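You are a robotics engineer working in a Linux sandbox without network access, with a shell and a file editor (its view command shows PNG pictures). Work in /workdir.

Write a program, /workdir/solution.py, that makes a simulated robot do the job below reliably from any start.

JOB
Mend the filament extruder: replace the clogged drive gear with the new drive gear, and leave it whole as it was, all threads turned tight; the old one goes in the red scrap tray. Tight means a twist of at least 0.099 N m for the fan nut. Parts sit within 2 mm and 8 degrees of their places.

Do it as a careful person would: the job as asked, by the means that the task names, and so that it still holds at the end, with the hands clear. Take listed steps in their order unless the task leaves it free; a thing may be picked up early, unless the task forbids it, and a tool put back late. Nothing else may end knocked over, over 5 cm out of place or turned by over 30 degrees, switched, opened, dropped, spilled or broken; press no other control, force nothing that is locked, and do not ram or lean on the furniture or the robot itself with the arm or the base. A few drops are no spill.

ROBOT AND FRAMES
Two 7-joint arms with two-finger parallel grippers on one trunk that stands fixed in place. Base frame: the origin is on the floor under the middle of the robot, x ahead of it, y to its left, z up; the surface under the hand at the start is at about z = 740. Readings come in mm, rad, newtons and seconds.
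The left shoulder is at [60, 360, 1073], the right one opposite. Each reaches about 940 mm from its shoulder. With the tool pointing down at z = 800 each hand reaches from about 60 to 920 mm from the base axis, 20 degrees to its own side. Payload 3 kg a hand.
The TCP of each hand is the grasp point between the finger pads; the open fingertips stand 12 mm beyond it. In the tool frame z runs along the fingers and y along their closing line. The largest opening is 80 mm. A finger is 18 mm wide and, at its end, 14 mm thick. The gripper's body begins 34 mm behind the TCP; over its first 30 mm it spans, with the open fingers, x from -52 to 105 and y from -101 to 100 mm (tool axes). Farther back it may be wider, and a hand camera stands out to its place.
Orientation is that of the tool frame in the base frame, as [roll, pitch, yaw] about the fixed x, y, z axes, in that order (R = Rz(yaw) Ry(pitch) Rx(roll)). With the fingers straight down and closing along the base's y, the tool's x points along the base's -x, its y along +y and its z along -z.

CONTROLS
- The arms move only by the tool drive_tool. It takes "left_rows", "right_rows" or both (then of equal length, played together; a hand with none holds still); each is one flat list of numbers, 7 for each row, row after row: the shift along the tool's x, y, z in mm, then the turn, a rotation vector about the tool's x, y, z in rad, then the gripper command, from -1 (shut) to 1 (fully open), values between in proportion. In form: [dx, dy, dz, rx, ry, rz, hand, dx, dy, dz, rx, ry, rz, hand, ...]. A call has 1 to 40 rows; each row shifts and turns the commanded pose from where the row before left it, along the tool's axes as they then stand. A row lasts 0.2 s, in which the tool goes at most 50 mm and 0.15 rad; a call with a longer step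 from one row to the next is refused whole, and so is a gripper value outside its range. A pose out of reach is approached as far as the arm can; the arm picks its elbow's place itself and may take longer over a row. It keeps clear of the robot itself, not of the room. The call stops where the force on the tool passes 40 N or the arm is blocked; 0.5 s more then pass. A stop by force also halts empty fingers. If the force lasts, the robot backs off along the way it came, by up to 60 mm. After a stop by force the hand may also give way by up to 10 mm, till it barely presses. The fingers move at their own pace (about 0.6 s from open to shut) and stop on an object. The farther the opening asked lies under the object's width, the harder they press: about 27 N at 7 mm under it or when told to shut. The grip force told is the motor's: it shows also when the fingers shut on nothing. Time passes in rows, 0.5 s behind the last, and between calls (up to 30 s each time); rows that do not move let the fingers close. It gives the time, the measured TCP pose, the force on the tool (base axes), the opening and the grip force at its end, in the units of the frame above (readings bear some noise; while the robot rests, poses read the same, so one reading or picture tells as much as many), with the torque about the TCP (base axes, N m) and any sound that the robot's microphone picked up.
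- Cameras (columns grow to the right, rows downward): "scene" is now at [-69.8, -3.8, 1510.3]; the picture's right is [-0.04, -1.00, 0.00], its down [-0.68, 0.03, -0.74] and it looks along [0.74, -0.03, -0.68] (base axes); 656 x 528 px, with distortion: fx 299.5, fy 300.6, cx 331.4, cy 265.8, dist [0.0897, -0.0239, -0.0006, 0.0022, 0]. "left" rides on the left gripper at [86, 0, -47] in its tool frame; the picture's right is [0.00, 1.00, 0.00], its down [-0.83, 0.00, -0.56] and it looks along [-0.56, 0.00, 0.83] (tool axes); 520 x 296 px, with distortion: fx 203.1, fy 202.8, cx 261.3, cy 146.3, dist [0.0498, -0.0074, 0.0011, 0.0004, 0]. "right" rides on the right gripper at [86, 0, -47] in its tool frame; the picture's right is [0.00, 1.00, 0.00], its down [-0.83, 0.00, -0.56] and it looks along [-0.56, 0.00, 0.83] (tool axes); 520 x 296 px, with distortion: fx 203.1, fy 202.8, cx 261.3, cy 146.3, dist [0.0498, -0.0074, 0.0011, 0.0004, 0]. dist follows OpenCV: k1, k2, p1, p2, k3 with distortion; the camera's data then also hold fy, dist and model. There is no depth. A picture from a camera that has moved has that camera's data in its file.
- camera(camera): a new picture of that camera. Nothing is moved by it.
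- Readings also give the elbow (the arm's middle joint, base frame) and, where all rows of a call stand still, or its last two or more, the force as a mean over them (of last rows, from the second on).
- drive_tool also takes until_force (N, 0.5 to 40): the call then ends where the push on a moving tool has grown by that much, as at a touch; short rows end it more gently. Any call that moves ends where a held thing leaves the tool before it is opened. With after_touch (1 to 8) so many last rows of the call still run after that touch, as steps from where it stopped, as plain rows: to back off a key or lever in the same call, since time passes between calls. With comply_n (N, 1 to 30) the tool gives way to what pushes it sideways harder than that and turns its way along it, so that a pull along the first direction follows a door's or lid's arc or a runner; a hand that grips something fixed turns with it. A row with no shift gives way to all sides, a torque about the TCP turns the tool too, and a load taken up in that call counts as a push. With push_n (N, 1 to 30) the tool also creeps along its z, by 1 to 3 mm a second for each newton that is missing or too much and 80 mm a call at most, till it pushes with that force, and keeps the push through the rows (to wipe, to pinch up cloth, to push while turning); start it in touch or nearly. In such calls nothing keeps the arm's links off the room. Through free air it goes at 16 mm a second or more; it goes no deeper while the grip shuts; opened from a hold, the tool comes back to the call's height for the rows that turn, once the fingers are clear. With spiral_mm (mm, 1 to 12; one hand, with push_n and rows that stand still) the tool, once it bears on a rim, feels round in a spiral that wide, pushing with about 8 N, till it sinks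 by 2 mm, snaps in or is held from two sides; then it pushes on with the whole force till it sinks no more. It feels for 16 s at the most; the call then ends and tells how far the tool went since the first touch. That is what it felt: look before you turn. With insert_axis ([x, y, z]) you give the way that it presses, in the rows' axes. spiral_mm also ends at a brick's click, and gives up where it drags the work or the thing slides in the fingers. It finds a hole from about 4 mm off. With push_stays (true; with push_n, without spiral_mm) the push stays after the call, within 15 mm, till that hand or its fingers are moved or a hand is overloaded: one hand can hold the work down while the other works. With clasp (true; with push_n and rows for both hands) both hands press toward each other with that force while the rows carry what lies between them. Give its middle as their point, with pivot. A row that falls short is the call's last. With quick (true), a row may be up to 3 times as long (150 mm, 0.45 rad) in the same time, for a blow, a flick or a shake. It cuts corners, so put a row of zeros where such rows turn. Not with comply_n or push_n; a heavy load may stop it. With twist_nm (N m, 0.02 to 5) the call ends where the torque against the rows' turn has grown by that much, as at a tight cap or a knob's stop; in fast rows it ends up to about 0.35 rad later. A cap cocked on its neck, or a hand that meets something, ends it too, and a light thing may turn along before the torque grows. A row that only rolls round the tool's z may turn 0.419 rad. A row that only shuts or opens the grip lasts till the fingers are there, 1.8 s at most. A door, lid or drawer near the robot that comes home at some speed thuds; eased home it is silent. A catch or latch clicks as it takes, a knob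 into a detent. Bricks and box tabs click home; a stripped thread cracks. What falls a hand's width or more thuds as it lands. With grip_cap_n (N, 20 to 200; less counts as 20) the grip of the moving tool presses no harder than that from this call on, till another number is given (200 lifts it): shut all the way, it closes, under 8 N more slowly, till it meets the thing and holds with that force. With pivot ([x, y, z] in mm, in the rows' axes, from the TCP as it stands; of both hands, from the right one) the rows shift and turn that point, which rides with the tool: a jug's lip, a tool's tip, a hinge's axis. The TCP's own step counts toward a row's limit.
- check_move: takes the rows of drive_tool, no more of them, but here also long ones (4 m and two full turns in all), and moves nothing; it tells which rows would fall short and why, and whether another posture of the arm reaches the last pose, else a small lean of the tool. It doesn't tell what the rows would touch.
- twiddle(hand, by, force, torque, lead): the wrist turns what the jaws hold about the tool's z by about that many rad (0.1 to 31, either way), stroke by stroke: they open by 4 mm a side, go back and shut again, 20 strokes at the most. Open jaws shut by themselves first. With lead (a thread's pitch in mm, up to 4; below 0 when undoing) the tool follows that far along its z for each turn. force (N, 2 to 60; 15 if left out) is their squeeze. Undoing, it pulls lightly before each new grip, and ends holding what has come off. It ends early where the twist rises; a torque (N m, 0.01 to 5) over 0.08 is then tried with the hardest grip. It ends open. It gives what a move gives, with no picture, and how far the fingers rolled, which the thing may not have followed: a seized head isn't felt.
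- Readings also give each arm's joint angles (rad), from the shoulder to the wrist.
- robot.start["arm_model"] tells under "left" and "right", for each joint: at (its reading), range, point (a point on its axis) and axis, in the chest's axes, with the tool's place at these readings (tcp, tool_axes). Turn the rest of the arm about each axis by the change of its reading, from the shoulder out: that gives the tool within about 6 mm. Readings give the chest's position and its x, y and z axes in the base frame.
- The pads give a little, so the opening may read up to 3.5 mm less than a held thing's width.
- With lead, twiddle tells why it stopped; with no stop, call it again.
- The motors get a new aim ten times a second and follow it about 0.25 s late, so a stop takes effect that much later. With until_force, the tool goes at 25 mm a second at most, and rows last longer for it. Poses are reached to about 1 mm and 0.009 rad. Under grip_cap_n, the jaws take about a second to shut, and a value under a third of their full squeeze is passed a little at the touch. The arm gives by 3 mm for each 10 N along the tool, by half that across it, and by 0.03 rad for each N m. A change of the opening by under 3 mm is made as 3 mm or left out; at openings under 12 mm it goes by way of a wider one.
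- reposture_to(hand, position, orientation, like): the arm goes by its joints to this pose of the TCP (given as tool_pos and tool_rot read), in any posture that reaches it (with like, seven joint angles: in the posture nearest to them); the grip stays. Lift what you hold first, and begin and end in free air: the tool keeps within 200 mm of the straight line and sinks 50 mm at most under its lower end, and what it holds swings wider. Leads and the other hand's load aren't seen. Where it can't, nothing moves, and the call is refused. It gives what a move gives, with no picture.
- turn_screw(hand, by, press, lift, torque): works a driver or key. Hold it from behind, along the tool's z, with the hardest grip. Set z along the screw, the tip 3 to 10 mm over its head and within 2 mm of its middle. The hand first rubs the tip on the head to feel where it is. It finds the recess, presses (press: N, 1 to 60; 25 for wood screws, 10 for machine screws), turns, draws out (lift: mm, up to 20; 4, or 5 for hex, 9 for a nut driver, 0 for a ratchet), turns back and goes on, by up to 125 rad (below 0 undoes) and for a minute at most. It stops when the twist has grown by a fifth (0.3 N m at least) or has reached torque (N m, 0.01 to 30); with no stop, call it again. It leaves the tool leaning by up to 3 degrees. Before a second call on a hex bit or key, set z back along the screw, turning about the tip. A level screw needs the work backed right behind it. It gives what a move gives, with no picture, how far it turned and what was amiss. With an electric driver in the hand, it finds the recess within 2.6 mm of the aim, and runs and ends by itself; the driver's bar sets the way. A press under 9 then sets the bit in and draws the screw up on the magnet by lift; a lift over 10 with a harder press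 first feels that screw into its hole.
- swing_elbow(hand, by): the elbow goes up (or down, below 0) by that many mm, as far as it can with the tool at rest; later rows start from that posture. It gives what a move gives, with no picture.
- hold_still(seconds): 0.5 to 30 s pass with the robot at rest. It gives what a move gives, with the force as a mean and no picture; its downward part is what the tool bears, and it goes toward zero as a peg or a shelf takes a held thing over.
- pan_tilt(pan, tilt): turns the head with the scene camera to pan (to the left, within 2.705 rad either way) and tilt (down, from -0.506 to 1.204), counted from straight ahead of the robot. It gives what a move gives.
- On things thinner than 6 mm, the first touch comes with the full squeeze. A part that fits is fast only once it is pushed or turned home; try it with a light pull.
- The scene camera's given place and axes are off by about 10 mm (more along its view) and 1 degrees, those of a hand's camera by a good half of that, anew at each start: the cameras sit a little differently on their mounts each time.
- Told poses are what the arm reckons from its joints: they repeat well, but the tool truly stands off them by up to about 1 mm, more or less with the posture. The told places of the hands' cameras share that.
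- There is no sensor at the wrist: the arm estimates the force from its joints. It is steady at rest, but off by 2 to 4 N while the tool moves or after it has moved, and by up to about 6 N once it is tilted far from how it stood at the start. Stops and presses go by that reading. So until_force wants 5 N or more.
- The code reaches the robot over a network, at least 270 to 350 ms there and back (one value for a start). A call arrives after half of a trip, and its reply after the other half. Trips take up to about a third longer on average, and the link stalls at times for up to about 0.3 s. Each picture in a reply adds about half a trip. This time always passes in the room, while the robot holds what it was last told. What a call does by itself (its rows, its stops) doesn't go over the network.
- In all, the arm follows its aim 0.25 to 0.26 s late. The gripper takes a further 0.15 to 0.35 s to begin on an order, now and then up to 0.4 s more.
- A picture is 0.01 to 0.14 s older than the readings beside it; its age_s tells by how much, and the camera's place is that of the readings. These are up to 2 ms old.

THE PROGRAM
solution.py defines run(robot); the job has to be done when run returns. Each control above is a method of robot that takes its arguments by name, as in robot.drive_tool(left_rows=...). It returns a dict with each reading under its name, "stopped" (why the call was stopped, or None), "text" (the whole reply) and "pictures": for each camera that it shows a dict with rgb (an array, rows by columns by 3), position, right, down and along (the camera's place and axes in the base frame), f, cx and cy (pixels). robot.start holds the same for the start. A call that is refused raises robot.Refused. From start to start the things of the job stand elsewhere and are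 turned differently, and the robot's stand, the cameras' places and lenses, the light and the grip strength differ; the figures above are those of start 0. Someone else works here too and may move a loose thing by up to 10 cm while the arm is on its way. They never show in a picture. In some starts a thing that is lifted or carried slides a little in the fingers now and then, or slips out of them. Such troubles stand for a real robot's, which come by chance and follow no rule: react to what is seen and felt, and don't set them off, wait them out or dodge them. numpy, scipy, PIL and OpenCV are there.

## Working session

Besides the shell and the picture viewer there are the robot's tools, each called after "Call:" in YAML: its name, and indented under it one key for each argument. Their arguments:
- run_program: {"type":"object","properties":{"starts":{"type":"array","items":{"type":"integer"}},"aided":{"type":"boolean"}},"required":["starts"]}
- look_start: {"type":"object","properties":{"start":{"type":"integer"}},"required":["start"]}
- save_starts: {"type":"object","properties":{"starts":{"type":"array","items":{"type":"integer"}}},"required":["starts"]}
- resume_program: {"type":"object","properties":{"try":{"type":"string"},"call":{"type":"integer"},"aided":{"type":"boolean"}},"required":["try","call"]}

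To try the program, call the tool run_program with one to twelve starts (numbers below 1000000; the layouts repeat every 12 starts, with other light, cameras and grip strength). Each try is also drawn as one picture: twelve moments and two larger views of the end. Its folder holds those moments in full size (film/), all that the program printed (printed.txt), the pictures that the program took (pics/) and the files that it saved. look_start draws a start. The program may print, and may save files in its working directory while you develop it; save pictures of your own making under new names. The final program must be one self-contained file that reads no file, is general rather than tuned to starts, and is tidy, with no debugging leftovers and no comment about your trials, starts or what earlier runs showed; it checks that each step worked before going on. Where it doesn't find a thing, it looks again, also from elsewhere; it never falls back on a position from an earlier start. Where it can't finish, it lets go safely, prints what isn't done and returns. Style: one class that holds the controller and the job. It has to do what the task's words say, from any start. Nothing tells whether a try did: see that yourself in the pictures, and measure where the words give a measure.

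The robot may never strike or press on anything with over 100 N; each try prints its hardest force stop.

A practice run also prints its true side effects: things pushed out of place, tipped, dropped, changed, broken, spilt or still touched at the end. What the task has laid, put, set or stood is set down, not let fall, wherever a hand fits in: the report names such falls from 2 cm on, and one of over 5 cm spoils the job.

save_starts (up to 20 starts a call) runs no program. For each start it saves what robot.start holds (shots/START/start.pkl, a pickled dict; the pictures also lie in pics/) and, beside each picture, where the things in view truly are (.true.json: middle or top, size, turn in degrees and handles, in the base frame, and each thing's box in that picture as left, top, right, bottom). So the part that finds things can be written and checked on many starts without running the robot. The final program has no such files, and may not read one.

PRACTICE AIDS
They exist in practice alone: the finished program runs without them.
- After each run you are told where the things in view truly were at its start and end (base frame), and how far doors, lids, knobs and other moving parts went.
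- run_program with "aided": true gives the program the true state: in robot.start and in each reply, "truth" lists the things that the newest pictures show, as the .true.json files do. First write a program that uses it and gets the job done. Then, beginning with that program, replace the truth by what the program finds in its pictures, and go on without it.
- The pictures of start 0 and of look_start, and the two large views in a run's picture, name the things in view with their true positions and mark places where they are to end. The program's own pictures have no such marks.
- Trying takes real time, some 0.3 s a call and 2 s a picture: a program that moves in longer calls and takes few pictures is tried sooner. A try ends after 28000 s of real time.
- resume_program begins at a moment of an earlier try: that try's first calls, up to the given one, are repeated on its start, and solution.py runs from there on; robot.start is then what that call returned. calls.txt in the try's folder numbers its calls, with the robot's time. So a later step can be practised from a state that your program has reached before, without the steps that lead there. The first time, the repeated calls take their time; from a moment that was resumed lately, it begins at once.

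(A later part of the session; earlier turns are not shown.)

```bash
cd /workdir/dev; cat p2.py
```

```text
# ---------------------------------------------------------------- the robot and the job

HAND = [(-23, 23, -102, 102, -66, -34), (-32, 32, -102, 102, -105, -60), (-53, -25, -18, 18, -82, -43),
        (72, 106, -14, 14, -70, -33), (30, 80, -8, 8, -100, -50), (-50, 50, -92, 92, -160, -105),
        (-75, 75, -75, 75, -260, -160)]
HAND_CORNERS = np.vstack([corners_of(box) for box in HAND + finger_boxes(0, 0)])
CAMERA, SIGHT_LINE = np.array([86.0, 0.0, -47.0]), np.array([-0.56, 0.0, 0.83])
REACH = 702.0
WRIST_MIDDLE, WRIST_PLAY = -0.785, 2.6
GRIP_CAP = 32
TIGHT, PITCH = 0.11, 0.7
GOOD_FIT, SEATED, WEAK_MATCH, SURE_MATCH = 0.3, 1.8, 0.68, 0.95
FLAT_SLACK, FREE_SLACK = (2, 2, 0.001, 0.001, 0.001, 0.1), (3, 3, 2, 0.15, 0.15, 0.15)
STUD_SLACK, HOLD_SLACK = (0.3, 0.3, 2, 0.001, 0.001, 0.02), (0.1, 0.2, 1.5, 0.001, 0.001, 0.001)
STATION_SLACK = (1.5, 1.5, 0.6, 0.003, 0.003, 0.006)
MARGIN, SLIDE_ROOM, CARRY, SHAFT_GRIP = 8, 5, 25, 69.4
TRIES = 8
PICK_LEANS, DROP_LEANS = (0, -0.2, 0.2, -0.42, 0.45, 0.65, 0.85), np.linspace(-0.63, 0.91, 23)
BITES = [(x, 0, z) for z in (6, 9, 11, 13) for x in (0, -4, 4, -7, 7)]
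SIDESTEPS = (0, 14, -14, 28, -28)
WIDE_REACHES = (4, 3, 2, 1.5, 1.2)
# The fingers centre a part along the tool's y; along x, the camera's line of sight, its place is less sure.
NUDGES = [(0, 0), (-0.9, 0), (0.9, 0), (-1.8, 0), (1.8, 0), (0, 0.9), (0, -0.9)]
STACK_AIM = np.array([-0.4, 0.0])


def told_tool(readings, arm):
    rot = Rotation.from_euler("xyz", readings[f"{arm.name}_tool_rot"]).as_matrix()
    return placed(readings[f"{arm.name}_tool_pos"], rot)


def make_grip(pose, width, opening):
    """The tool's pose in a part's frame, with the part's width there and the opening that goes round it."""
    return Record(pos=pose.pos, rot=pose.rot, width=width, opening=opening)


def sidestepped(grip, aside):
    """The grip with the hand off to one side and wider open, so that one finger sweeps the part to the middle."""
    return make_grip(carried(grip, placed((0, aside, 0))), grip.width, grip.opening + 2 * abs(aside)) if aside else grip


def make_part(name, solid, tint, seat=None, symmetry=16, opening=24, rise=13.6, yaw=0.0, tip=STUD_TOP):
    """A loose thing; at is its pose, in the tool's frame while it is held, and None while it is lost."""
    low, high = solid.cloud.min(0), solid.cloud.max(0)
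    seat, width = seat and placed(seat, yawed(yaw), solid), high[0] - low[0]
    return Record(name=name, solid=solid, tint=tint, width=width, height=high[2], box=np.ravel([low, high], "F"),
                  turns=np.arange(symmetry) * 2 * np.pi / symmetry, round=symmetry > 4,
                  reversible=solid is SPACER or solid is GUARD, seat=seat, tip=tip,
                  grip=make_grip(posed((0, 0, rise, -np.pi / 2, 0, 0)), width, opening),
                  at=seat, seated=bool(seat), tight=False, last=np.array([0.0, -60.0, 0.0]))


def alike(part, pose):
    """The poses in which the part is as good as in the given one, the least turned first."""
    poses = [moved(pose, pose.pos, pose.rot @ yawed(turn)) for turn in part.turns]
    return sorted(poses, key=lambda each: round(norm(turn_of(each.rot)), 3))


def upright(pose):
    return pose.rot[2, 2] > 0.998


def threaded(part):
    """Whether the part is on its studs or its shaft, right down or not."""
    return bool(part.seat) and np.array_equal(part.at.pos[:2], part.seat.pos[:2])


def credible(part, fit):
    return fit if fit.score > GOOD_FIT and tint_of(fit, part.tint) > 0.12 else None


def resting(part, spot, rot):
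    """The part turned so, with its middle over the spot and its lowest point at the spot's height."""
    middle = rot[:, 2] * part.height / 2
    return placed(spot - (*middle[:2], (part.solid.cloud @ rot[2]).min()), rot, part.solid)


def ends_mistaken(fit):
    """Tells the ends of parts whose outline does not: a lying gear by its teeth, the fan by its hub."""
    if fit.solid is GEAR:
        return fit.rot[2, 2] < 0.8 and roughness(fit, 12, 19) > roughness(fit, 2, 9)
    return fit.solid is FAN and hub_contrast(fit) < 0


def recognise(part, views, others, spot, span, slant):
    """How the part stands, lies or leans near the spot, or None if the views do not show it there.

    The spot was seen along a slanting line, and shifts by the slant for each mm that the part's middle is higher.
    """
    tips = [0.0] if part.solid is TRAY else [0.0, 0.3, 0.6, 0.94, 1.25, np.pi / 2]
    tips += [] if part.solid is TRAY or part.solid is GEAR or part.reversible else [np.pi - tip for tip in tips[:-1]]
    fits = []
    for tip in tips:
        flat = np.sin(tip) < 0.01
        sweep = part.turns[1] if flat else 2 * np.pi
        turns = (0,) if flat and part.round else np.arange(0, sweep, 0.25 if part.round else 0.1)
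        rots = [yawed(turn) @ turned((tip, 0, 0)) @ yawed(spin) for turn in turns
                for spin in ((0, np.pi / 2) if part.solid is SINK and not flat else (0,))]
        guesses = [resting(part, spot + slant * np.ptp(part.solid.cloud @ rot[2]) / 2, rot) for rot in rots]
        found = [search(views, guess, others, span, 0.9 + part.width / 60) for guess in guesses]
        steady = flat or tip == np.pi / 2
        for guess in sorted(found, key=lambda fit: -fit.score)[:5]:
            fit = refine(views, guess, others, FLAT_SLACK if steady else FREE_SLACK, reaches=WIDE_REACHES)
            fit.worth = (fit.score * (1 + sum(seen.shown for seen in fit.sights) / len(views)) / 2
                         + 0.7 * overlap(fit, part.tint, others) + 0.04 * steady + 0.015 * (tip == 0))
            if credible(part, fit) and fit.worth > WEAK_MATCH:
                fits.append(fit)
    best = max(fits, key=lambda fit: fit.worth, default=None)
    return moved(best, spread(best, UP * part.height), best.rot @ DOWN) if best and ends_mistaken(best) else best


def release_from(part, grip):
    """The best way to set the part down from this grip: upright if a lean of the tool allows, else on its side.

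    Gives what that costs, the part's turn in the fingers (rot) and once it has settled (rest), and how far it drops.
    """
    ups = np.c_[np.sin(DROP_LEANS), 0 * DROP_LEANS, -np.cos(DROP_LEANS)]
    lowest = (spread(inverse(grip), part.solid.cloud) @ ups.T).min(0)
    drops = np.maximum(0, lowest - (HAND_CORNERS @ ups.T).min(0) + 1.1)
    own = ups @ grip.rot.T
    sides = own * (1, 1, 0) * (part.round | (abs(own) == abs(own[:, :2]).max(1)[:, None])) + (1e-9, 0, 0)
    feet = np.array([0 * own + UP, sides / norm(sides, axis=1)[:, None], 0 * own - UP])
    slants, tipping = np.arccos((feet * own).sum(2).clip(-1, 1)), np.arctan2(part.width, part.height)
    topples = slants > np.array([[tipping], [np.pi / 2 - tipping], [tipping]]) / 2
    further_work = np.array([[0], [2], [0 if part.reversible else 4]])
    costs = further_work + 8 * topples + slants + 0.04 * drops + 0.1 * abs(DROP_LEANS)
    foot, lean = np.unravel_index(costs.argmin(), costs.shape)
    rot = DOWN @ turned((0, DROP_LEANS[lean], 0)) @ grip.rot.T
    settling = np.cross(rot @ feet[foot, lean], UP) / np.sinc(slants[foot, lean] / np.pi)
    return Record(cost=costs.min(), rot=rot, rest=turned(settling) @ rot, drop=drops[lean])


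def odd_grips(part, rot):
    """Grips for the part turned so, other than the plain one; those that best help to stand it up come first."""
    own_up, grips, bites = rot[2], [], BITES
    square = [LEVEL[0], LEVEL[1], -LEVEL[0], -LEVEL[1]]
    if part.round and abs(own_up[2]) < 0.998:
        square = [side * np.cross(own_up, UP) / norm(own_up[:2]) for side in (1, -1)]
        bites = [bite for bite in BITES if bite[2] < 12]
    # Fingers that shut askew on a thing turn it, so those grips are a last resort.
    lines = [(across, 0) for across in (*square, UP, -UP)]
    lines += [(yawed(turn)[0] @ rot, 0 if part.round and abs(own_up[2]) > 0.998 else 4)
              for turn in np.arange(16) * np.pi / 8]
    for across, skew in lines:
        if abs(across @ own_up) < 0.45:
            ahead = np.cross(own_up, across) / norm(np.cross(own_up, across))
            width = np.ptp(part.solid.cloud @ across)
            for lean, bite, slide in product(PICK_LEANS, bites, (0,) if part.round or skew else (0, -11, 11)):
                axes = np.c_[ahead, across, np.cross(ahead, across)] @ turned((0, lean, 0))
                middle = UP * part.height / 2 + slide * ahead * (1, 1, 0)
                grip = make_grip(placed(middle - axes @ bite, axes), width, width + 8)
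                risk = (0.1 * abs(lean) + 0.004 * abs(slide) + 0.003 * (bite[0] ** 2 + (bite[2] - 6) ** 2)
                        + abs(across @ own_up))
                if (spread(grip, HAND_CORNERS) @ own_up).min() > (part.solid.cloud @ own_up).min() + 0.5:
                    grip.cost = release_from(part, grip).cost + risk + skew * (1 + width / part.width / 4)
                    grips.append(grip)
    return sorted(grips, key=lambda grip: grip.cost)


class Mender:
    def __init__(self, robot):
        self.robot, self.readings, self.troubles = robot, robot.start, (RuntimeError, robot.Refused)
        self.arms = [Record(name=name, side=side, shoulder=placed((60, 360 * side, 1073)), opening=80.0,
                            error=np.zeros(6), calibrated=False) for name, side in (("left", 1), ("right", -1))]
        self.arm = self.worker = self.arms[0]
        self.frame = self.station = placed((700, 0, BOARD_HEIGHT))
        self.held = self.grip = self.gap = self.aim = None
        self.balked = []
        self.stack = [
            *(make_part("fan nut", NUT, "brass", (x, y, 99), opening=25, rise=14.3) for x, y in STUDS),
            make_part("fan guard", GUARD, "orange", (0, 0, 94), 4, 52, 13.4),
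            make_part("fan", FAN, "grey", (0, 0, 84), 4, 52),
            *(make_part("spacer", SPACER, "grey", (x, y, 74)) for x, y in STUDS),
            make_part("heat sink", SINK, "grey", (0, 0, 63), 2, 52)]
        self.old_gear, self.new_gear = (
            make_part(name, GEAR, tint, (0, 0, 40), opening=20, rise=rise, yaw=np.pi / 4, tip=SHAFT_TOP)
            for name, tint, rise in (("clogged gear", "brown", 29.4), ("new gear", "brass", 24.4)))
        self.new_gear.at, self.new_gear.seated = None, False
        self.tray = make_part("scrap tray", TRAY, "red", symmetry=2)
        self.parts = [*self.stack, self.old_gear, self.new_gear, self.tray]
        self.rebuild = [self.new_gear, *self.stack[::-1]]

    # ------------------------------------------------------------ readings and geometry

    def reading(self, name):
        return np.array(self.readings[f"{self.arm.name}_{name}"], float)

    def tool(self):
        return within(self.frame, told_tool(self.readings, self.arm))

    def easy_yaw(self, arm, pos, wrist=WRIST_MIDDLE):
        """The tool's yaw at that place with the wrist at that angle."""
        away = pos - within(self.frame, arm.shoulder).pos
        return np.arctan2(away[1], away[0]) + arm.side * wrist

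    def stance(self, arm, pose, wrist=WRIST_MIDDLE):
        axis = np.cross(pose.rot[:, 2], UP)
        tilt = axis * np.arctan2(norm(axis), -pose.rot[2, 2]) / max(norm(axis), 1e-9)
        near = self.easy_yaw(arm, pose.pos, wrist)
        return np.r_[pose.pos, near + wrapped(turn_of(turned(-tilt) @ pose.rot @ DOWN)[2] - near), tilt[:2]]

    def present_stance(self):
        return self.stance(self.arm, self.tool(), self.reading("joint angles")[6])

    def overreach(self, arm, pose):
        wrist = within(pose, within(self.frame, arm.shoulder)).pos + UP * 207
        return np.hypot(norm(wrist[:2]) - 88, wrist[2]) - REACH

    def wrist_allows(self, arm, pose):
        return abs(self.stance(arm, pose)[3] - self.easy_yaw(arm, pose.pos)) < WRIST_PLAY - 0.15

    def scenery(self, but=None):
        """The station and the things that stand at known places."""
        standing = [part.at for part in self.parts if part.at and part is not but and part is not self.held]
        return [placed(solid=STATION), *standing]

    def cloud(self, but=None):
        return np.vstack([BACKDROP, *(spread(thing, thing.solid.cloud) for thing in self.scenery(but))])

    def lift_to_clear(self, pose, cloud, opening):
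        """How far the pose is too low for the hand and its load to pass over things."""
        lift = lift_needed(HAND + finger_boxes(0, max(opening, self.arm.opening)), pose, cloud, MARGIN)
        if self.held:
            lift = max(lift, lift_needed([self.held.box], carried(pose, self.held.at), cloud, MARGIN) + SLIDE_ROOM)
        return max(0, lift)

    def above(self, pose, height=0):
        pose = raised(pose, height)
        return raised(pose, self.lift_to_clear(pose, self.cloud(), 0))

    def can_work(self, arm, pose, part, cloud, rough=False):
        """Whether the arm can have its hand in that grip, shut or open; unless rough, in sight of the part."""
        return (self.overreach(arm, pose) < 0 and self.wrist_allows(arm, pose)
                and not any(norm((pose.pos - bad.pos)[:2]) < 9 and norm(turn_of(pose.rot.T @ bad.rot)) < 0.3
                            for bad in self.balked)
                and lift_needed(HAND + finger_boxes(pose.width, pose.opening), pose, cloud, 1.5 if rough else 3) <= 0
                and (rough or not covered(self.scenery(part), pose.pos[None] - UP * 8,
                                          spread(raised(pose, 15), CAMERA), 3)[0]))

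    def holding(self, goal):
        """The tool's pose that puts the held part there."""
        return carried(goal, inverse(self.held.at))

    # ------------------------------------------------------------ motion

    def play(self, steps, **options):
        """Drives the steps; tells whether they ran through without a touch."""
        rows = [[*map(float, step), self.arm.opening / 40 - 1] for step in steps]
        for first in range(0, len(rows), 40):
            flat = [value for row in rows[first:first + 40] for value in row]
            self.readings = self.robot.drive_tool(**{f"{self.arm.name}_rows": flat}, grip_cap_n=GRIP_CAP, **options)
            stopped = self.readings["stopped"]
            if self.held and (self.reading("finger_gap") < self.gap - 3.5 or "left the tool" in str(stopped)):
                part, self.held = self.held, None
                self.forget(part, self.tool().pos)
                raise RuntimeError("it slipped out of the fingers")
            if stopped and "until_force" not in options:
                raise RuntimeError(stopped)
            if stopped:
                return False
        return True

    def follow(self, stances, speed, **options):
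        here, steps = self.present_stance(), []
        for there in stances:
            count = int(np.ceil(max(norm((there - here)[:3]) / (0.2 * speed), norm((there - here)[3:]) / 0.14)))
            poses = [posed(stance) for stance in np.linspace(here, there, count + 1)]
            steps += [(*step.pos, *turn_of(step.rot)) for step in map(within, poses, poses[1:])]
            here = there
< truncated lines 272-522 >
... the open fingers round the part, taking it to stand in that pose."""
        part.at, self.grip = pose, grip
        self.travel(self.above(carried(pose, grip), 30), grip.opening)
        self.confirm(part, 6, rough=grip is not part.grip)
        self.require_order()
        goal = carried(part.at, grip)
        goal = raised(goal, max(0, SHAFT_GRIP - part.seat.pos[2] - grip.pos[2]) if threaded(part) else 0)
        self.go(raised(goal, 14))
        if not self.go(goal, 25, until_force=10) or self.tool().pos[2] > goal.pos[2] + 2.2:
            raise RuntimeError("the fingers met something on their way down")

    def grasp(self, part):
        self.set_fingers(0)
        self.gap = self.reading("finger_gap")
        least = part.width if self.grip is part.grip else min(part.width, part.height)
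        if not least - 4 < self.gap < self.grip.width + 2:
            self.forget(part, part.at.pos)
            raise RuntimeError("the fingers did not shut on it")

    def take_hold(self, part):
        meant, (x, _, z) = inverse(self.grip), within(self.tool(), part.at).pos
        self.held, part.at = part, placed((x, meant.pos[1], z), meant.rot, part.solid)
        part.seated = part.tight = False

    def let_go(self):
        part, self.held = self.held, None
        part.at = carried(self.tool(), part.at)
        self.set_fingers(self.grip.opening)

    def pick(self, part, pose, grip, aside=0):
        self.approach(part, pose, sidestepped(grip, aside))
        if grip is part.grip:
            self.confirm(part, 2)
        self.grasp(part)
        self.grip, height = grip, 12 if threaded(part) else CARRY
        self.take_hold(part)
        self.go(self.above(self.tool(), height), 40)

    def seat_for(self, part, winding):
        """The part's seat, turned to suit the wrist; for a nut, so that a whole stroke of that sign lies ahead."""
        if part.solid is NUT:
            yaw = self.easy_yaw(self.arm, part.seat.pos) - winding * (WRIST_PLAY - 0.15)
            return moved(part.seat, part.seat.pos, yawed(yaw) @ DOWN @ part.grip.rot.T)
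        # At the gear, the hand fits between the studs in two ways only.
        halves = [moved(part.seat, part.seat.pos, part.seat.rot @ yawed(turn)) for turn in (0, np.pi)]
        poses = halves if part.solid is GEAR else alike(part, part.seat)
        return next(pose for pose in poses if self.wrist_allows(self.arm, carried(pose, part.grip)))

    def stroke(self, part, angle, press=0.0):
        """Takes the nut anew, with the wrist wound back, and turns it."""
        self.set_fingers(part.grip.opening)
        self.roll(-angle)
        self.go(posed((*(part.at.pos + part.grip.pos), self.present_stance()[3], 0, 0)), 20)
        self.grasp(part)
        if press:
            self.go(raised(self.tool(), -press))
        height = part.at.pos[2] + self.roll(angle) * PITCH / (2 * np.pi)
        part.at = moved(part.at, (*part.at.pos[:2], np.clip(height, part.seat.pos[2], NUT_PERCH)))

    def unscrew(self, part):
        self.approach(part, moved(part.at, part.at.pos, self.seat_for(part, 1).rot), part.grip)
        for count in range(14):
            self.stroke(part, 6)
            before = self.tool()
            if count >= 5:
                self.go(raised(before, 3))
                if self.tool().pos[2] - before.pos[2] > 2.2:
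                    if self.go(raised(before, 9), 8, until_force=7):
                        part.at = moved(part.at, self.tool().pos + UP * (NUT_PERCH - before.pos[2]))
                        self.take_hold(part)
                        return self.go(self.above(self.tool()), 40)
                self.go(before)
        raise RuntimeError("it does not come off its stud")

    def screw_down(self, part):
        """Runs the nut down with the open fingers round it, and turns it tight."""
        for count in range(7):
            self.stroke(part, -6, press=1.0 if count < 2 else 0.0)
        for _ in range(3):
            self.set_fingers(part.grip.opening)
            self.roll(6)
            self.readings = self.robot.twiddle(hand=self.arm.name, by=4.0, force=30, torque=TIGHT, lead=PITCH)
            if "twist" in str(self.readings["stopped"]):
                self.stroke(part, -1.5)
                part.tight = True
                return self.set_fingers(part.grip.opening)
        raise RuntimeError("it does not get tight")

    def free_spot(self, taker):
        """A pose on the mat, with room round it, in which to let the held part go so that the taker can go on with it.

        The far end of the mat is filled first, so that nothing is carried over what lies there.
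        """
        part, grip, cloud = self.held, self.grip, self.cloud()
        release = Record(rot=LEVEL, rest=LEVEL, drop=0) if grip is part.grip else release_from(part, grip)
        if abs(release.rest[2, 2]) > 0.998 and (part.reversible or release.rest[2, 2] > 0):
            rest = LEVEL if part.round else release.rest
            grips = [carried(placed(rot=yawed(turn)), part.grip) for turn in part.turns]
        else:
            rest, grips = release.rest, odd_grips(part, release.rest)
            grips = [each for each in grips if each.cost < grips[0].cost + 0.5][:12]
        best_turn = 0 if grip is part.grip else 1.1 * self.arm.side
        turns = sorted(np.arange(-8, 8) * np.pi / 8, key=lambda turn: abs(turn - best_turn))
        spots = [np.array((x, y * taker.side, 0.0))
                 for y in range(220, -221, -10) for x in range(-80, 121, 10) if abs(y) > 80]
        for room, spot in product((28, 20, 12), spots):
            for turn in turns if norm(cloud[:, :2] - spot[:2], axis=1).min() > room + part.width / 2 else ():
                pose = resting(part, spot + UP * release.drop, yawed(turn) @ release.rot)
                settled = resting(part, spot, yawed(turn) @ rest)
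                if self.can_work(self.arm, carried(pose, grip), part, cloud) and any(
                        self.can_work(taker, carried(settled, each), part, cloud, rough=True) for each in grips):
                    return pose
        raise RuntimeError("there is no free place on the mat")

    def set_down(self, goal):
        part, grip = self.held, self.grip
        self.travel(self.holding(raised(goal, CARRY)))
        self.check_hold()
        self.require_order()
        pose = self.holding(raised(goal, 0.2))
        spare = -lift_needed(HAND + finger_boxes(grip.width, grip.opening), pose, self.cloud(), 0)
        self.go(raised(pose, MARGIN + SLIDE_ROOM))
        self.go(raised(pose, max(0, 0.3 - spare)), 15, until_force=8)
        self.let_go()
        self.go(self.above(self.tool(), 30))
        if grip is part.grip:
            part.at = resting(part, goal.pos, yawed(turn_of(goal.rot)[2]))
            self.confirm(part, 4)
        else:
            self.forget(part, goal.pos)
            self.find(part)

    def way_to_take(self, part, arm):
        """An arm, the part's pose, a grip by which that arm can take it and the sidestep for that, or None."""
        cloud, arms = self.cloud(part), (arm, self.other(arm))
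        for taker, pose in product(arms, alike(part, part.at) if upright(part.at) else ()):
            if self.can_work(taker, carried(pose, part.grip), part, cloud):
                return taker, pose, part.grip, 0
        for aside, grip, taker in product(SIDESTEPS, odd_grips(part, part.at.rot), arms):
            wide = carried(part.at, sidestepped(grip, aside))
            if wide.opening <= 80 and self.can_work(taker, wide, part, cloud, rough=True):
                return taker, part.at, grip, aside
        return None

    def take_loose(self, part, arm):
        """Takes the part or, if it is hemmed in, the nearest thing that can be got out of the way."""
        loose = [each for each in self.parts if each is not self.tray and each.at and not threaded(each)
                 and norm(each.at.pos - part.at.pos) < 70]
        for each in sorted(loose, key=lambda each: norm(each.at.pos - part.at.pos)):
            way = self.way_to_take(each, arm)
            if way:
                self.use(way[0])
                return self.pick(each, *way[1:])
        self.forget(part, part.at.pos)
        raise RuntimeError("no hand can take it as it lies")

    def fetch(self, part, arm):
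        """Ends with the part upright in that arm's hand, wherever and however it lay."""
        for _ in range(14):
            plain = self.held is part and self.grip is part.grip
            if plain and self.arm is arm:
                return
            self.require_order()
            if self.held:
                self.set_down(self.free_spot(arm if plain else self.arm))
            elif part.seated and part.solid is NUT:
                self.use(self.worker)
                self.unscrew(part)
            elif threaded(part):
                self.use(self.worker)
                self.pick(part, moved(self.seat_for(part, 0), part.at.pos), part.grip)
            else:
                self.take_loose(part, arm)
        raise RuntimeError("it does not come to hand")

    def slide_on(self, seat):
        """Lowers the held part over its studs or its shaft, with small nudges if it meets their tips."""
        part, hover = self.held, STUD_TOP + MARGIN + SLIDE_ROOM
        end = NUT_PERCH - 1 if part.solid is NUT else max(seat.pos[2] + 0.2, SHAFT_GRIP - part.at.pos[2])

        def at(height, nudge=(0, 0)):
            pose = self.holding(moved(seat, (*seat.pos[:2], height)))
            return moved(pose, pose.pos + pose.rot[:, :2] @ (STACK_AIM * (part.solid is not GEAR) + nudge))

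        self.travel(self.above(at(hover)))
        for nudge in NUDGES:
            if not self.check_hold():
                return False
            self.go(at(part.tip + 5))
            self.look()
            self.go(at(part.tip + 1.5, nudge), 20)
            for height, speed in ((max(part.tip - 6, end), 7), (end + 3, 20), (end, 8)):
                lower = height < self.tool().pos[2] - part.at.pos[2]
                if lower and not self.go(at(height, nudge), speed, until_force=7):
                    break
            if carried(self.tool(), part.at).pos[2] < end + 2:
                return True
            self.go(at(hover))
        return False

    # ------------------------------------------------------------ the steps of the job

    def take_off(self, part):
        self.fetch(part, self.worker)
        self.set_down(self.free_spot(self.worker))

    def way_into_tray(self, part):
        """An arm, and a pose in the tray in which it can let the part go."""
        cloud = self.cloud(part)
        spots = [spread(self.tray.at, np.array((x, y, 4.0))) for x in (0, -20, 20) for y in (0, -10, 10)]
        for leans, arm in product(((0, 0.1, 0.2), (0.3, 0.4)), (self.arm, self.other(self.arm))):
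            for lean, spot in product(leans, spots):
                tilt = turned(yawed(self.easy_yaw(arm, spot, 0)) @ (0, -lean, 0))
                for pose in alike(part, resting(part, spot, tilt)):
                    if self.can_work(arm, carried(pose, part.grip), part, cloud):
                        return arm, pose
        raise RuntimeError("no hand reaches the scrap tray")

    def scrap(self, part):
        arm, goal = self.way_into_tray(part)
        self.fetch(part, arm)
        self.travel(self.above(self.holding(goal), 50))
        self.confirm(self.tray, 6)
        arm, goal = self.way_into_tray(part)
        if arm is self.arm:
            self.set_down(goal)

    def put_on(self, part):
        self.fetch(part, self.worker)
        if not self.slide_on(self.seat_for(part, -1)):
            print(f"{part.name}: it did not go on as it was held")
            return self.set_down(self.free_spot(self.worker))
        if part.solid is NUT:
            self.roll(-6)
        self.let_go()
        part.at, part.seated = part.seat, True
        if part.solid is NUT:
            part.at = raised(part.seat, NUT_PERCH - part.seat.pos[2])
            self.screw_down(part)
        self.inspect(part)

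    def tighten(self, part):
        self.use(self.worker)
        self.approach(part, moved(part.at, part.at.pos, self.seat_for(part, -1).rot), part.grip)
        self.screw_down(part)
        self.inspect(part)

    def inspect(self, part):
        self.go(self.above(self.tool(), 30))
        if not self.check_seat(part):
            raise RuntimeError("it is not seen to sit right down in its place")

    def steps_left(self):
        """The steps that the job still needs as things stand, in their order."""
        steps = [(self.find, part) for part in self.parts[::-1] if not part.at]
        old = self.old_gear
        if old.seated:
            steps += [(self.take_off, part) for part in self.stack
                      if part is self.held or (part.at and part.at.pos[2] > 35)]
        if not old.at or old is self.held or not self.in_tray(old.at.pos):
            steps.append((self.scrap, old))
        for part in self.rebuild:
            if old.seated or not part.seated:
                steps.append((self.put_on, part))
            elif part.solid is NUT and not part.tight:
                steps.append((self.tighten, part))
        return steps

    def take_stock(self):
        """Backs off and looks over the whole mat."""
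        if not self.held and self.grip and self.arm.opening < self.grip.opening:
            self.set_fingers(self.grip.opening)
        self.go(self.above(self.tool(), 10), 40)
        for y in (140, -120):
            if all(part.at for part in self.parts):
                self.face(np.array([0.0, y, 0.0]), 300, 0)
                self.look()

    def attempt(self, step, part):
        try:
            step(part)
        except self.troubles as trouble:
            print(f"{part.name}: {trouble}")
            if all(each.at for each in self.parts):
                self.balked.append(self.aim)
            with suppress(*self.troubles):
                self.take_stock()

    def mend(self):
        tried = []
        self.find_station()
        while self.steps_left():
            step, part = self.steps_left()[0]
            tried.append((step, id(part)))
            if tried.count(tried[-1]) > TRIES:
                raise RuntimeError(f"the {part.name} keeps failing")
            self.attempt(step, part)
        print("The extruder is mended.")

    def give_up(self, trouble):
        left = ", ".join(f"{step.__name__.replace('_', ' ')} {part.name}" for step, part in self.steps_left())
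        print(f"Giving up: {trouble}. Not done: {left}.")
        self.parts = [part for part in self.parts if part.at]
        if self.held:
            self.set_down(self.free_spot(self.arm))

    def run(self):
        try:
            self.mend()
        except self.troubles as trouble:
            with suppress(*self.troubles):
                self.give_up(trouble)
        with suppress(*self.troubles):
            self.go_home()


def run(robot):
    Mender(robot).run()
```

```bash
cd /workdir/dev; sed -n 268,525p p2.py
```

```text
            count = int(np.ceil(max(norm((there - here)[:3]) / (0.2 * speed), norm((there - here)[3:]) / 0.14)))
            poses = [posed(stance) for stance in np.linspace(here, there, count + 1)]
            steps += [(*step.pos, *turn_of(step.rot)) for step in map(within, poses, poses[1:])]
            here = there
        return self.play([*steps, np.zeros(6)], **options)

    def go(self, pose, speed=60, **options):
        return self.follow([self.stance(self.arm, pose, self.reading("joint angles")[6])], speed, **options)

    def travel(self, goal, opening=None):
        """Goes to the goal, over whatever is in the way and no higher than that needs."""
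        opening = self.arm.opening if opening is None else opening
        start, end, cloud = self.present_stance(), self.stance(self.arm, goal), self.cloud()
        path = np.linspace(start, end, 2 + int(max(norm((end - start)[:2]) / 20, norm((end - start)[3:]) / 0.135)))
        if self.held:
            path[1:-1, 2] = min(start[2], end[2])
        need = maximum_filter1d([stance[2] + self.lift_to_clear(posed(stance), cloud, opening) for stance in path], 3)
        path[:, 2] = np.minimum(np.maximum.accumulate(need), np.maximum.accumulate(need[::-1])[::-1])
        if opening != self.arm.opening and self.lift_to_clear(posed(start), cloud, opening) > 3:
            self.follow(path[:1], 100)
        self.arm.opening, self.aim = opening, goal
        self.follow([*path, end], 110 if self.held else 200)
        if norm(self.tool().pos - goal.pos) > 6 or norm(turn_of(goal.rot.T @ self.tool().rot)) > 0.1:
            raise RuntimeError("the hand did not get there")

    def set_fingers(self, opening):
        self.arm.opening = opening
        self.play([np.zeros(6)])

    def roll(self, angle):
        """Turns the tool about the upright by the angle, or as far as the wrist lets it."""
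        wrist = self.reading("joint angles")[6]
        end = np.clip(wrist + self.arm.side * angle, WRIST_MIDDLE - WRIST_PLAY, WRIST_MIDDLE + WRIST_PLAY)
        count = 1 + int(abs(end - wrist) / 0.41)
        self.play([(0, 0, 0, 0, 0, self.arm.side * (wrist - end) / count)] * count)
        return self.arm.side * (end - wrist)

    def go_home(self):
        self.travel(within(self.frame, posed((420, 400 * self.arm.side, 1020, 0, 0, 0))))

    def use(self, arm):
        if arm is not self.arm:
            self.go_home()
            self.arm = arm
            if not arm.calibrated:
                self.calibrate()

    # ------------------------------------------------------------ seeing

    def snap(self):
        """A new view, posed from the tool's reading so that the camera and the fingers share one error."""
        arm, start = self.arm, self.robot.start
        mount = within(told_tool(start, arm), make_view(start["pictures"][arm.name]))
        pose = carried(told_tool(self.readings, arm), mount)
        return moved(make_view(self.robot.camera(camera=arm.name)["pictures"][arm.name]), pose.pos, pose.rot)

    def blinds(self):
        """The fingers, and what they hold."""
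        tool, gap = self.tool(), float(self.reading("finger_gap"))
        fingers = placed(tool.pos, tool.rot, shape(dull_boxes=finger_boxes(gap, gap)))
        return [fingers, carried(tool, self.held.at)] if self.held else [fingers]

    def look(self):
        """A new view, in the station's frame as that view has it. Loose things that are gone are forgotten."""
        view, self.frame = corrected(self.snap(), self.arm.error), self.station
        station, *others = self.scenery()
        view.blinds = self.blinds()
        fit = refine([within(self.frame, view)], station, others, STATION_SLACK, reaches=WIDE_REACHES[1:])
        self.frame = carried(self.frame, fit)
        if fit.score > 0.45 and fit.count > 500:
            self.station = carried(self.station, placed(fit.pos * (0.5, 0.5, 0), yawed(turn_of(fit.rot)[2] / 2)))
        view = within(self.frame, view)
        view.blinds = self.blinds()
        for part in self.parts:
            if part.at and not part.seated and part is not self.held and self.is_gone(part, view):
                self.forget(part, part.at.pos)
        return view

    def is_gone(self, part, view):
        others, points = self.scenery(part), spread(part.at, part.solid.cloud)
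        if not in_picture(view, project(view, points)).all():
            return False
        if covered(others + view.blinds, points, view.pos, 0.5).mean() > 0.3:
            return False
        fit = refine([view], part.at, others, (1.5, 1.5, 0.1, 0.001, 0.001, 0.02))
        return fit.count > 0 and fit.score < 0.15 and tint_of(fit, part.tint) < 0.3

    def face(self, target, distance, yaw):
        """Points the camera at the target, from as near to that yaw as gives a free sight."""
        options, cloud = [], self.cloud()
        for turn in np.arange(-6, 6) * np.pi / 6:
            pose = posed((*target, yaw + turn, 0, 0))
            pose = moved(pose, target - pose.rot @ (CAMERA + distance * SIGHT_LINE))
            short = max(0, self.overreach(self.arm, pose) + 5)
            inward = (within(self.frame, self.arm.shoulder).pos - pose.pos) * (1, 1, 0)
            pose = moved(pose, pose.pos + inward * 1.1 * short / norm(inward))
            lift = self.lift_to_clear(pose, cloud, 80)
            pose = raised(pose, lift)
            hidden = covered(self.scenery(), np.array([target]), spread(pose, CAMERA), 5)[0]
            if self.wrist_allows(self.arm, pose):
                options.append((abs(turn) + (short + lift) / 40 + 5 * hidden, turn, pose))
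        self.travel(min(options)[2], 0 if self.held else 80)

    def find_station(self):
        views = [make_view(self.robot.start["pictures"][arm.name]) for arm in self.arms]
        guess = next(filter(None, map(spot_station, views)), None)
        for arm in self.arms:
            for x, y in ((560, 60), (480, 260), (700, 150)):
                if not guess:
                    self.arm = arm
                    self.travel(within(self.frame, posed((x, y * arm.side, 1060, 0, 0, 0))))
                    guess = spot_station(self.snap())
                    self.go_home()
        if not guess:
            raise RuntimeError("the extruder is nowhere to be seen")
        self.frame = guess
        # The free half of the mat is on the left, so the left hand is the better worker.
        self.worker = min(self.arms, key=lambda arm: self.overreach(arm, posed((0, 0, 110, 0, 0, 0))) - 25 * arm.side)
        self.arm = self.other(self.worker)
        self.use(self.worker)

    def other(self, arm):
        return self.arms[arm is self.arms[0]]

    def calibrate(self):
        """Finds how the camera sits on the hand, and for the worker also where the station is."""
        arm, first, known, shots = self.arm, self.arm is self.worker, self.frame, []
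        slack = (30, 30, 0.2, 0.001, 0.001, 0.2) if first else (1, 1, 0.2, 0.001, 0.001, 0.002)
        # A shot is taken either from beside the station or from over it, with the wrist at some angle.
        plan = [(0, None), (100 * arm.side, None)]
        plan += [(-100 * arm.side, None), (0, 1.3), (0, 0.0), (0, -1.4), (0, -2.8)] if first else []
        for aside, wrist in plan * 2:
            if wrist is None:
                self.face(np.array([0, aside, 120]), 170, 0)
            else:
                inward = within(self.frame, arm.shoulder).pos * (0.03, 0.03, 0)
                self.travel(posed((*(inward + UP * 150), self.easy_yaw(arm, inward, wrist), 0, 0)))
            told = self.snap()
            view = corrected(told, arm.error)
            guess = (first and not shots and spot_station(view)) or self.frame
            others = [carried(self.frame, thing) for thing in self.blinds() + ([] if first else self.scenery()[1:])]
            fit = register(view, moved(placed(solid=WHOLE if first else STATION), guess.pos, guess.rot), others)
            if fit.score > 0.4:
                shots.append((told, within(view, fit)))
                known = placed((*fit.pos[:2], BOARD_HEIGHT), yawed(turn_of(fit.rot)[2])) if first else known
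                arm.error, self.frame, gaps = solve_mount(shots, known, slack)
                if len(shots) >= len(plan) and gaps.max() < 2:
                    arm.calibrated, self.station = True, self.frame
                    return
                if len(shots) >= len(plan):
                    shots.pop(gaps.argmax())
        raise RuntimeError(f"the {arm.name} camera does not recognise the extruder")

    def sight(self, part, guess, view, span):
        """The part's pose near the guess, or None if the view does not show it there."""
        others = self.scenery(part)
        turns = (0,) if part.round and upright(guess) else np.linspace(-0.03, 0.03, 5) * span
        return credible(part, refine([view], search([view], guess, others, span, turns=turns), others, FLAT_SLACK))

    def on_studs(self, part, view):
        """How far above its seat the part is on its studs or its shaft, or None if it is not on them."""
        others, heights = self.scenery(part), np.arange(0, part.tip - part.seat.pos[2] + 1, 2.0)
        fits = [refine([view], raised(part.seat, height), others, STUD_SLACK) for height in heights]
        # A spacer cannot hang on its stud, and the heat sink's fins can mimic one that does.
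        fits = [fit for fit in fits
                if credible(part, fit) and (part.solid is not SPACER or fit.pos[2] < part.seat.pos[2] + SEATED)]
        return max(fits, key=lambda fit: fit.score).pos[2] - part.seat.pos[2] if fits else None

    def check_seat(self, part):
        """Takes the part to be where a new view shows it on its studs; tells whether that is right down."""
        self.face(part.seat.pos + UP * (part.height + 6), 110, self.present_stance()[3])
        height = self.on_studs(part, self.look())
        if height is None:
            self.forget(part, part.seat.pos)
        elif height < SEATED:
            part.at, part.seated = part.seat, True
        else:
            part.at, part.seated, part.tight = raised(part.seat, height), part.solid is NUT, False
        return part.at is part.seat

    def confirm(self, part, span, rough=False):
        """Looks at the part anew and keeps its pose; if rough, it is enough that the part is not seen to be gone."""
        known, frame, loose = part.at, self.frame, not threaded(part)
        view = self.look()
        if loose:
            place = within(self.frame, carried(frame, known)).pos
            seen = self.sight(part, moved(known, (*place[:2], known.pos[2])), view, span)
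            part.at = seen or (part.at if rough else None)
        if not part.at:
            self.forget(part, known.pos)
            raise RuntimeError(f"the {part.name} is not where it was")

    def forget(self, part, near):
        part.at, part.seated, part.last = None, False, near * (1, 1, 0)

    def in_tray(self, pos):
        return bool(self.tray.at) and (abs(within(self.tray.at, placed(pos)).pos[:2]) < (41, 31)).all()

    def examine(self, part, spot, span, slant):
        """Looks at the spot from two sides; gives the part's pose if it is there."""
        views, middle = [], spot + slant * (part.height + part.width) / 4
        for yaw in (-0.8, 0.8):
            self.face(middle, 115 + part.width / 2, self.easy_yaw(self.arm, middle, 0) + yaw)
            views.append(self.look())
        return recognise(part, views, self.scenery(), spot, span, slant)

    def likely_places(self, part):
        """Unknown things near the part's last place and all over the mat, then the tray and the top of the extruder."""
        sweeps = [((0, y, 0), 300, yaw) for yaw in (0, -1.2, 1.2) for y in (130, -130)]
        for target, distance, yaw in [(part.last, 220, 0), *sweeps]:
            self.face(np.array(target, float), distance, yaw)
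            view = self.look()
            odd = [(share(view, pixels, part.tint), on_level(view, pixels, 0).mean(0))
                   for pixels in strays(view, self.scenery(), part.tint)]
            for likeness, spot in sorted(odd, key=lambda each: -each[0])[:3]:
                slant = (view.pos - spot) * (1, 1, 0) / view.pos[2]
                if likeness > 0.1:
                    yield spot + (slant + UP) * floor_under(spot + slant * part.height / 2), 8 + part.width / 4, slant
        if self.tray.at:
            yield self.tray.at.pos + UP * 4, 42 - part.width / 2, np.zeros(3)
        tops = [each.seat.pos[2] + each.height for each in self.stack if each.seated and not each.round]
        yield UP * max(tops, default=40), 22, np.zeros(3)

    def find(self, part):
        """Searches till a sure match shows, and failing that takes the best one."""
        if part.seat and norm(part.last) < 40:
            self.check_seat(part)
        if part.at:
            return
        matches = []
        for fit in filter(None, (self.examine(part, *place) for place in self.likely_places(part))):
            matches.append(fit)
            if fit.worth > SURE_MATCH:
                break
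        if not matches:
            raise RuntimeError(f"the {part.name} is nowhere to be seen")
        part.at = max(matches, key=lambda fit: fit.worth)

    def check_hold(self):
        """Fits the held part in a new view; tells whether it still sits as it was taken."""
        view, tool = self.look(), self.tool()
        fit = refine([view], view.blinds.pop(), self.scenery(), HOLD_SLACK, tool.rot, WIDE_REACHES)
        if fit.score > 0.25:
            self.held.at = within(tool, fit)
        return fit.score > 0.25

    # ------------------------------------------------------------ handling

    def require_order(self):
        for part in self.parts:
            if not part.at:
                raise RuntimeError(f"the {part.name} was moved and may be in the way")

    def approach(self, part, pose, grip):
        """Brings the open fingers round the part, taking it to stand in that pose."""
        part.at, self.grip = pose, grip
        self.travel(self.above(carried(pose, grip), 30), grip.opening)
        self.confirm(part, 6, rough=grip is not part.grip)
```

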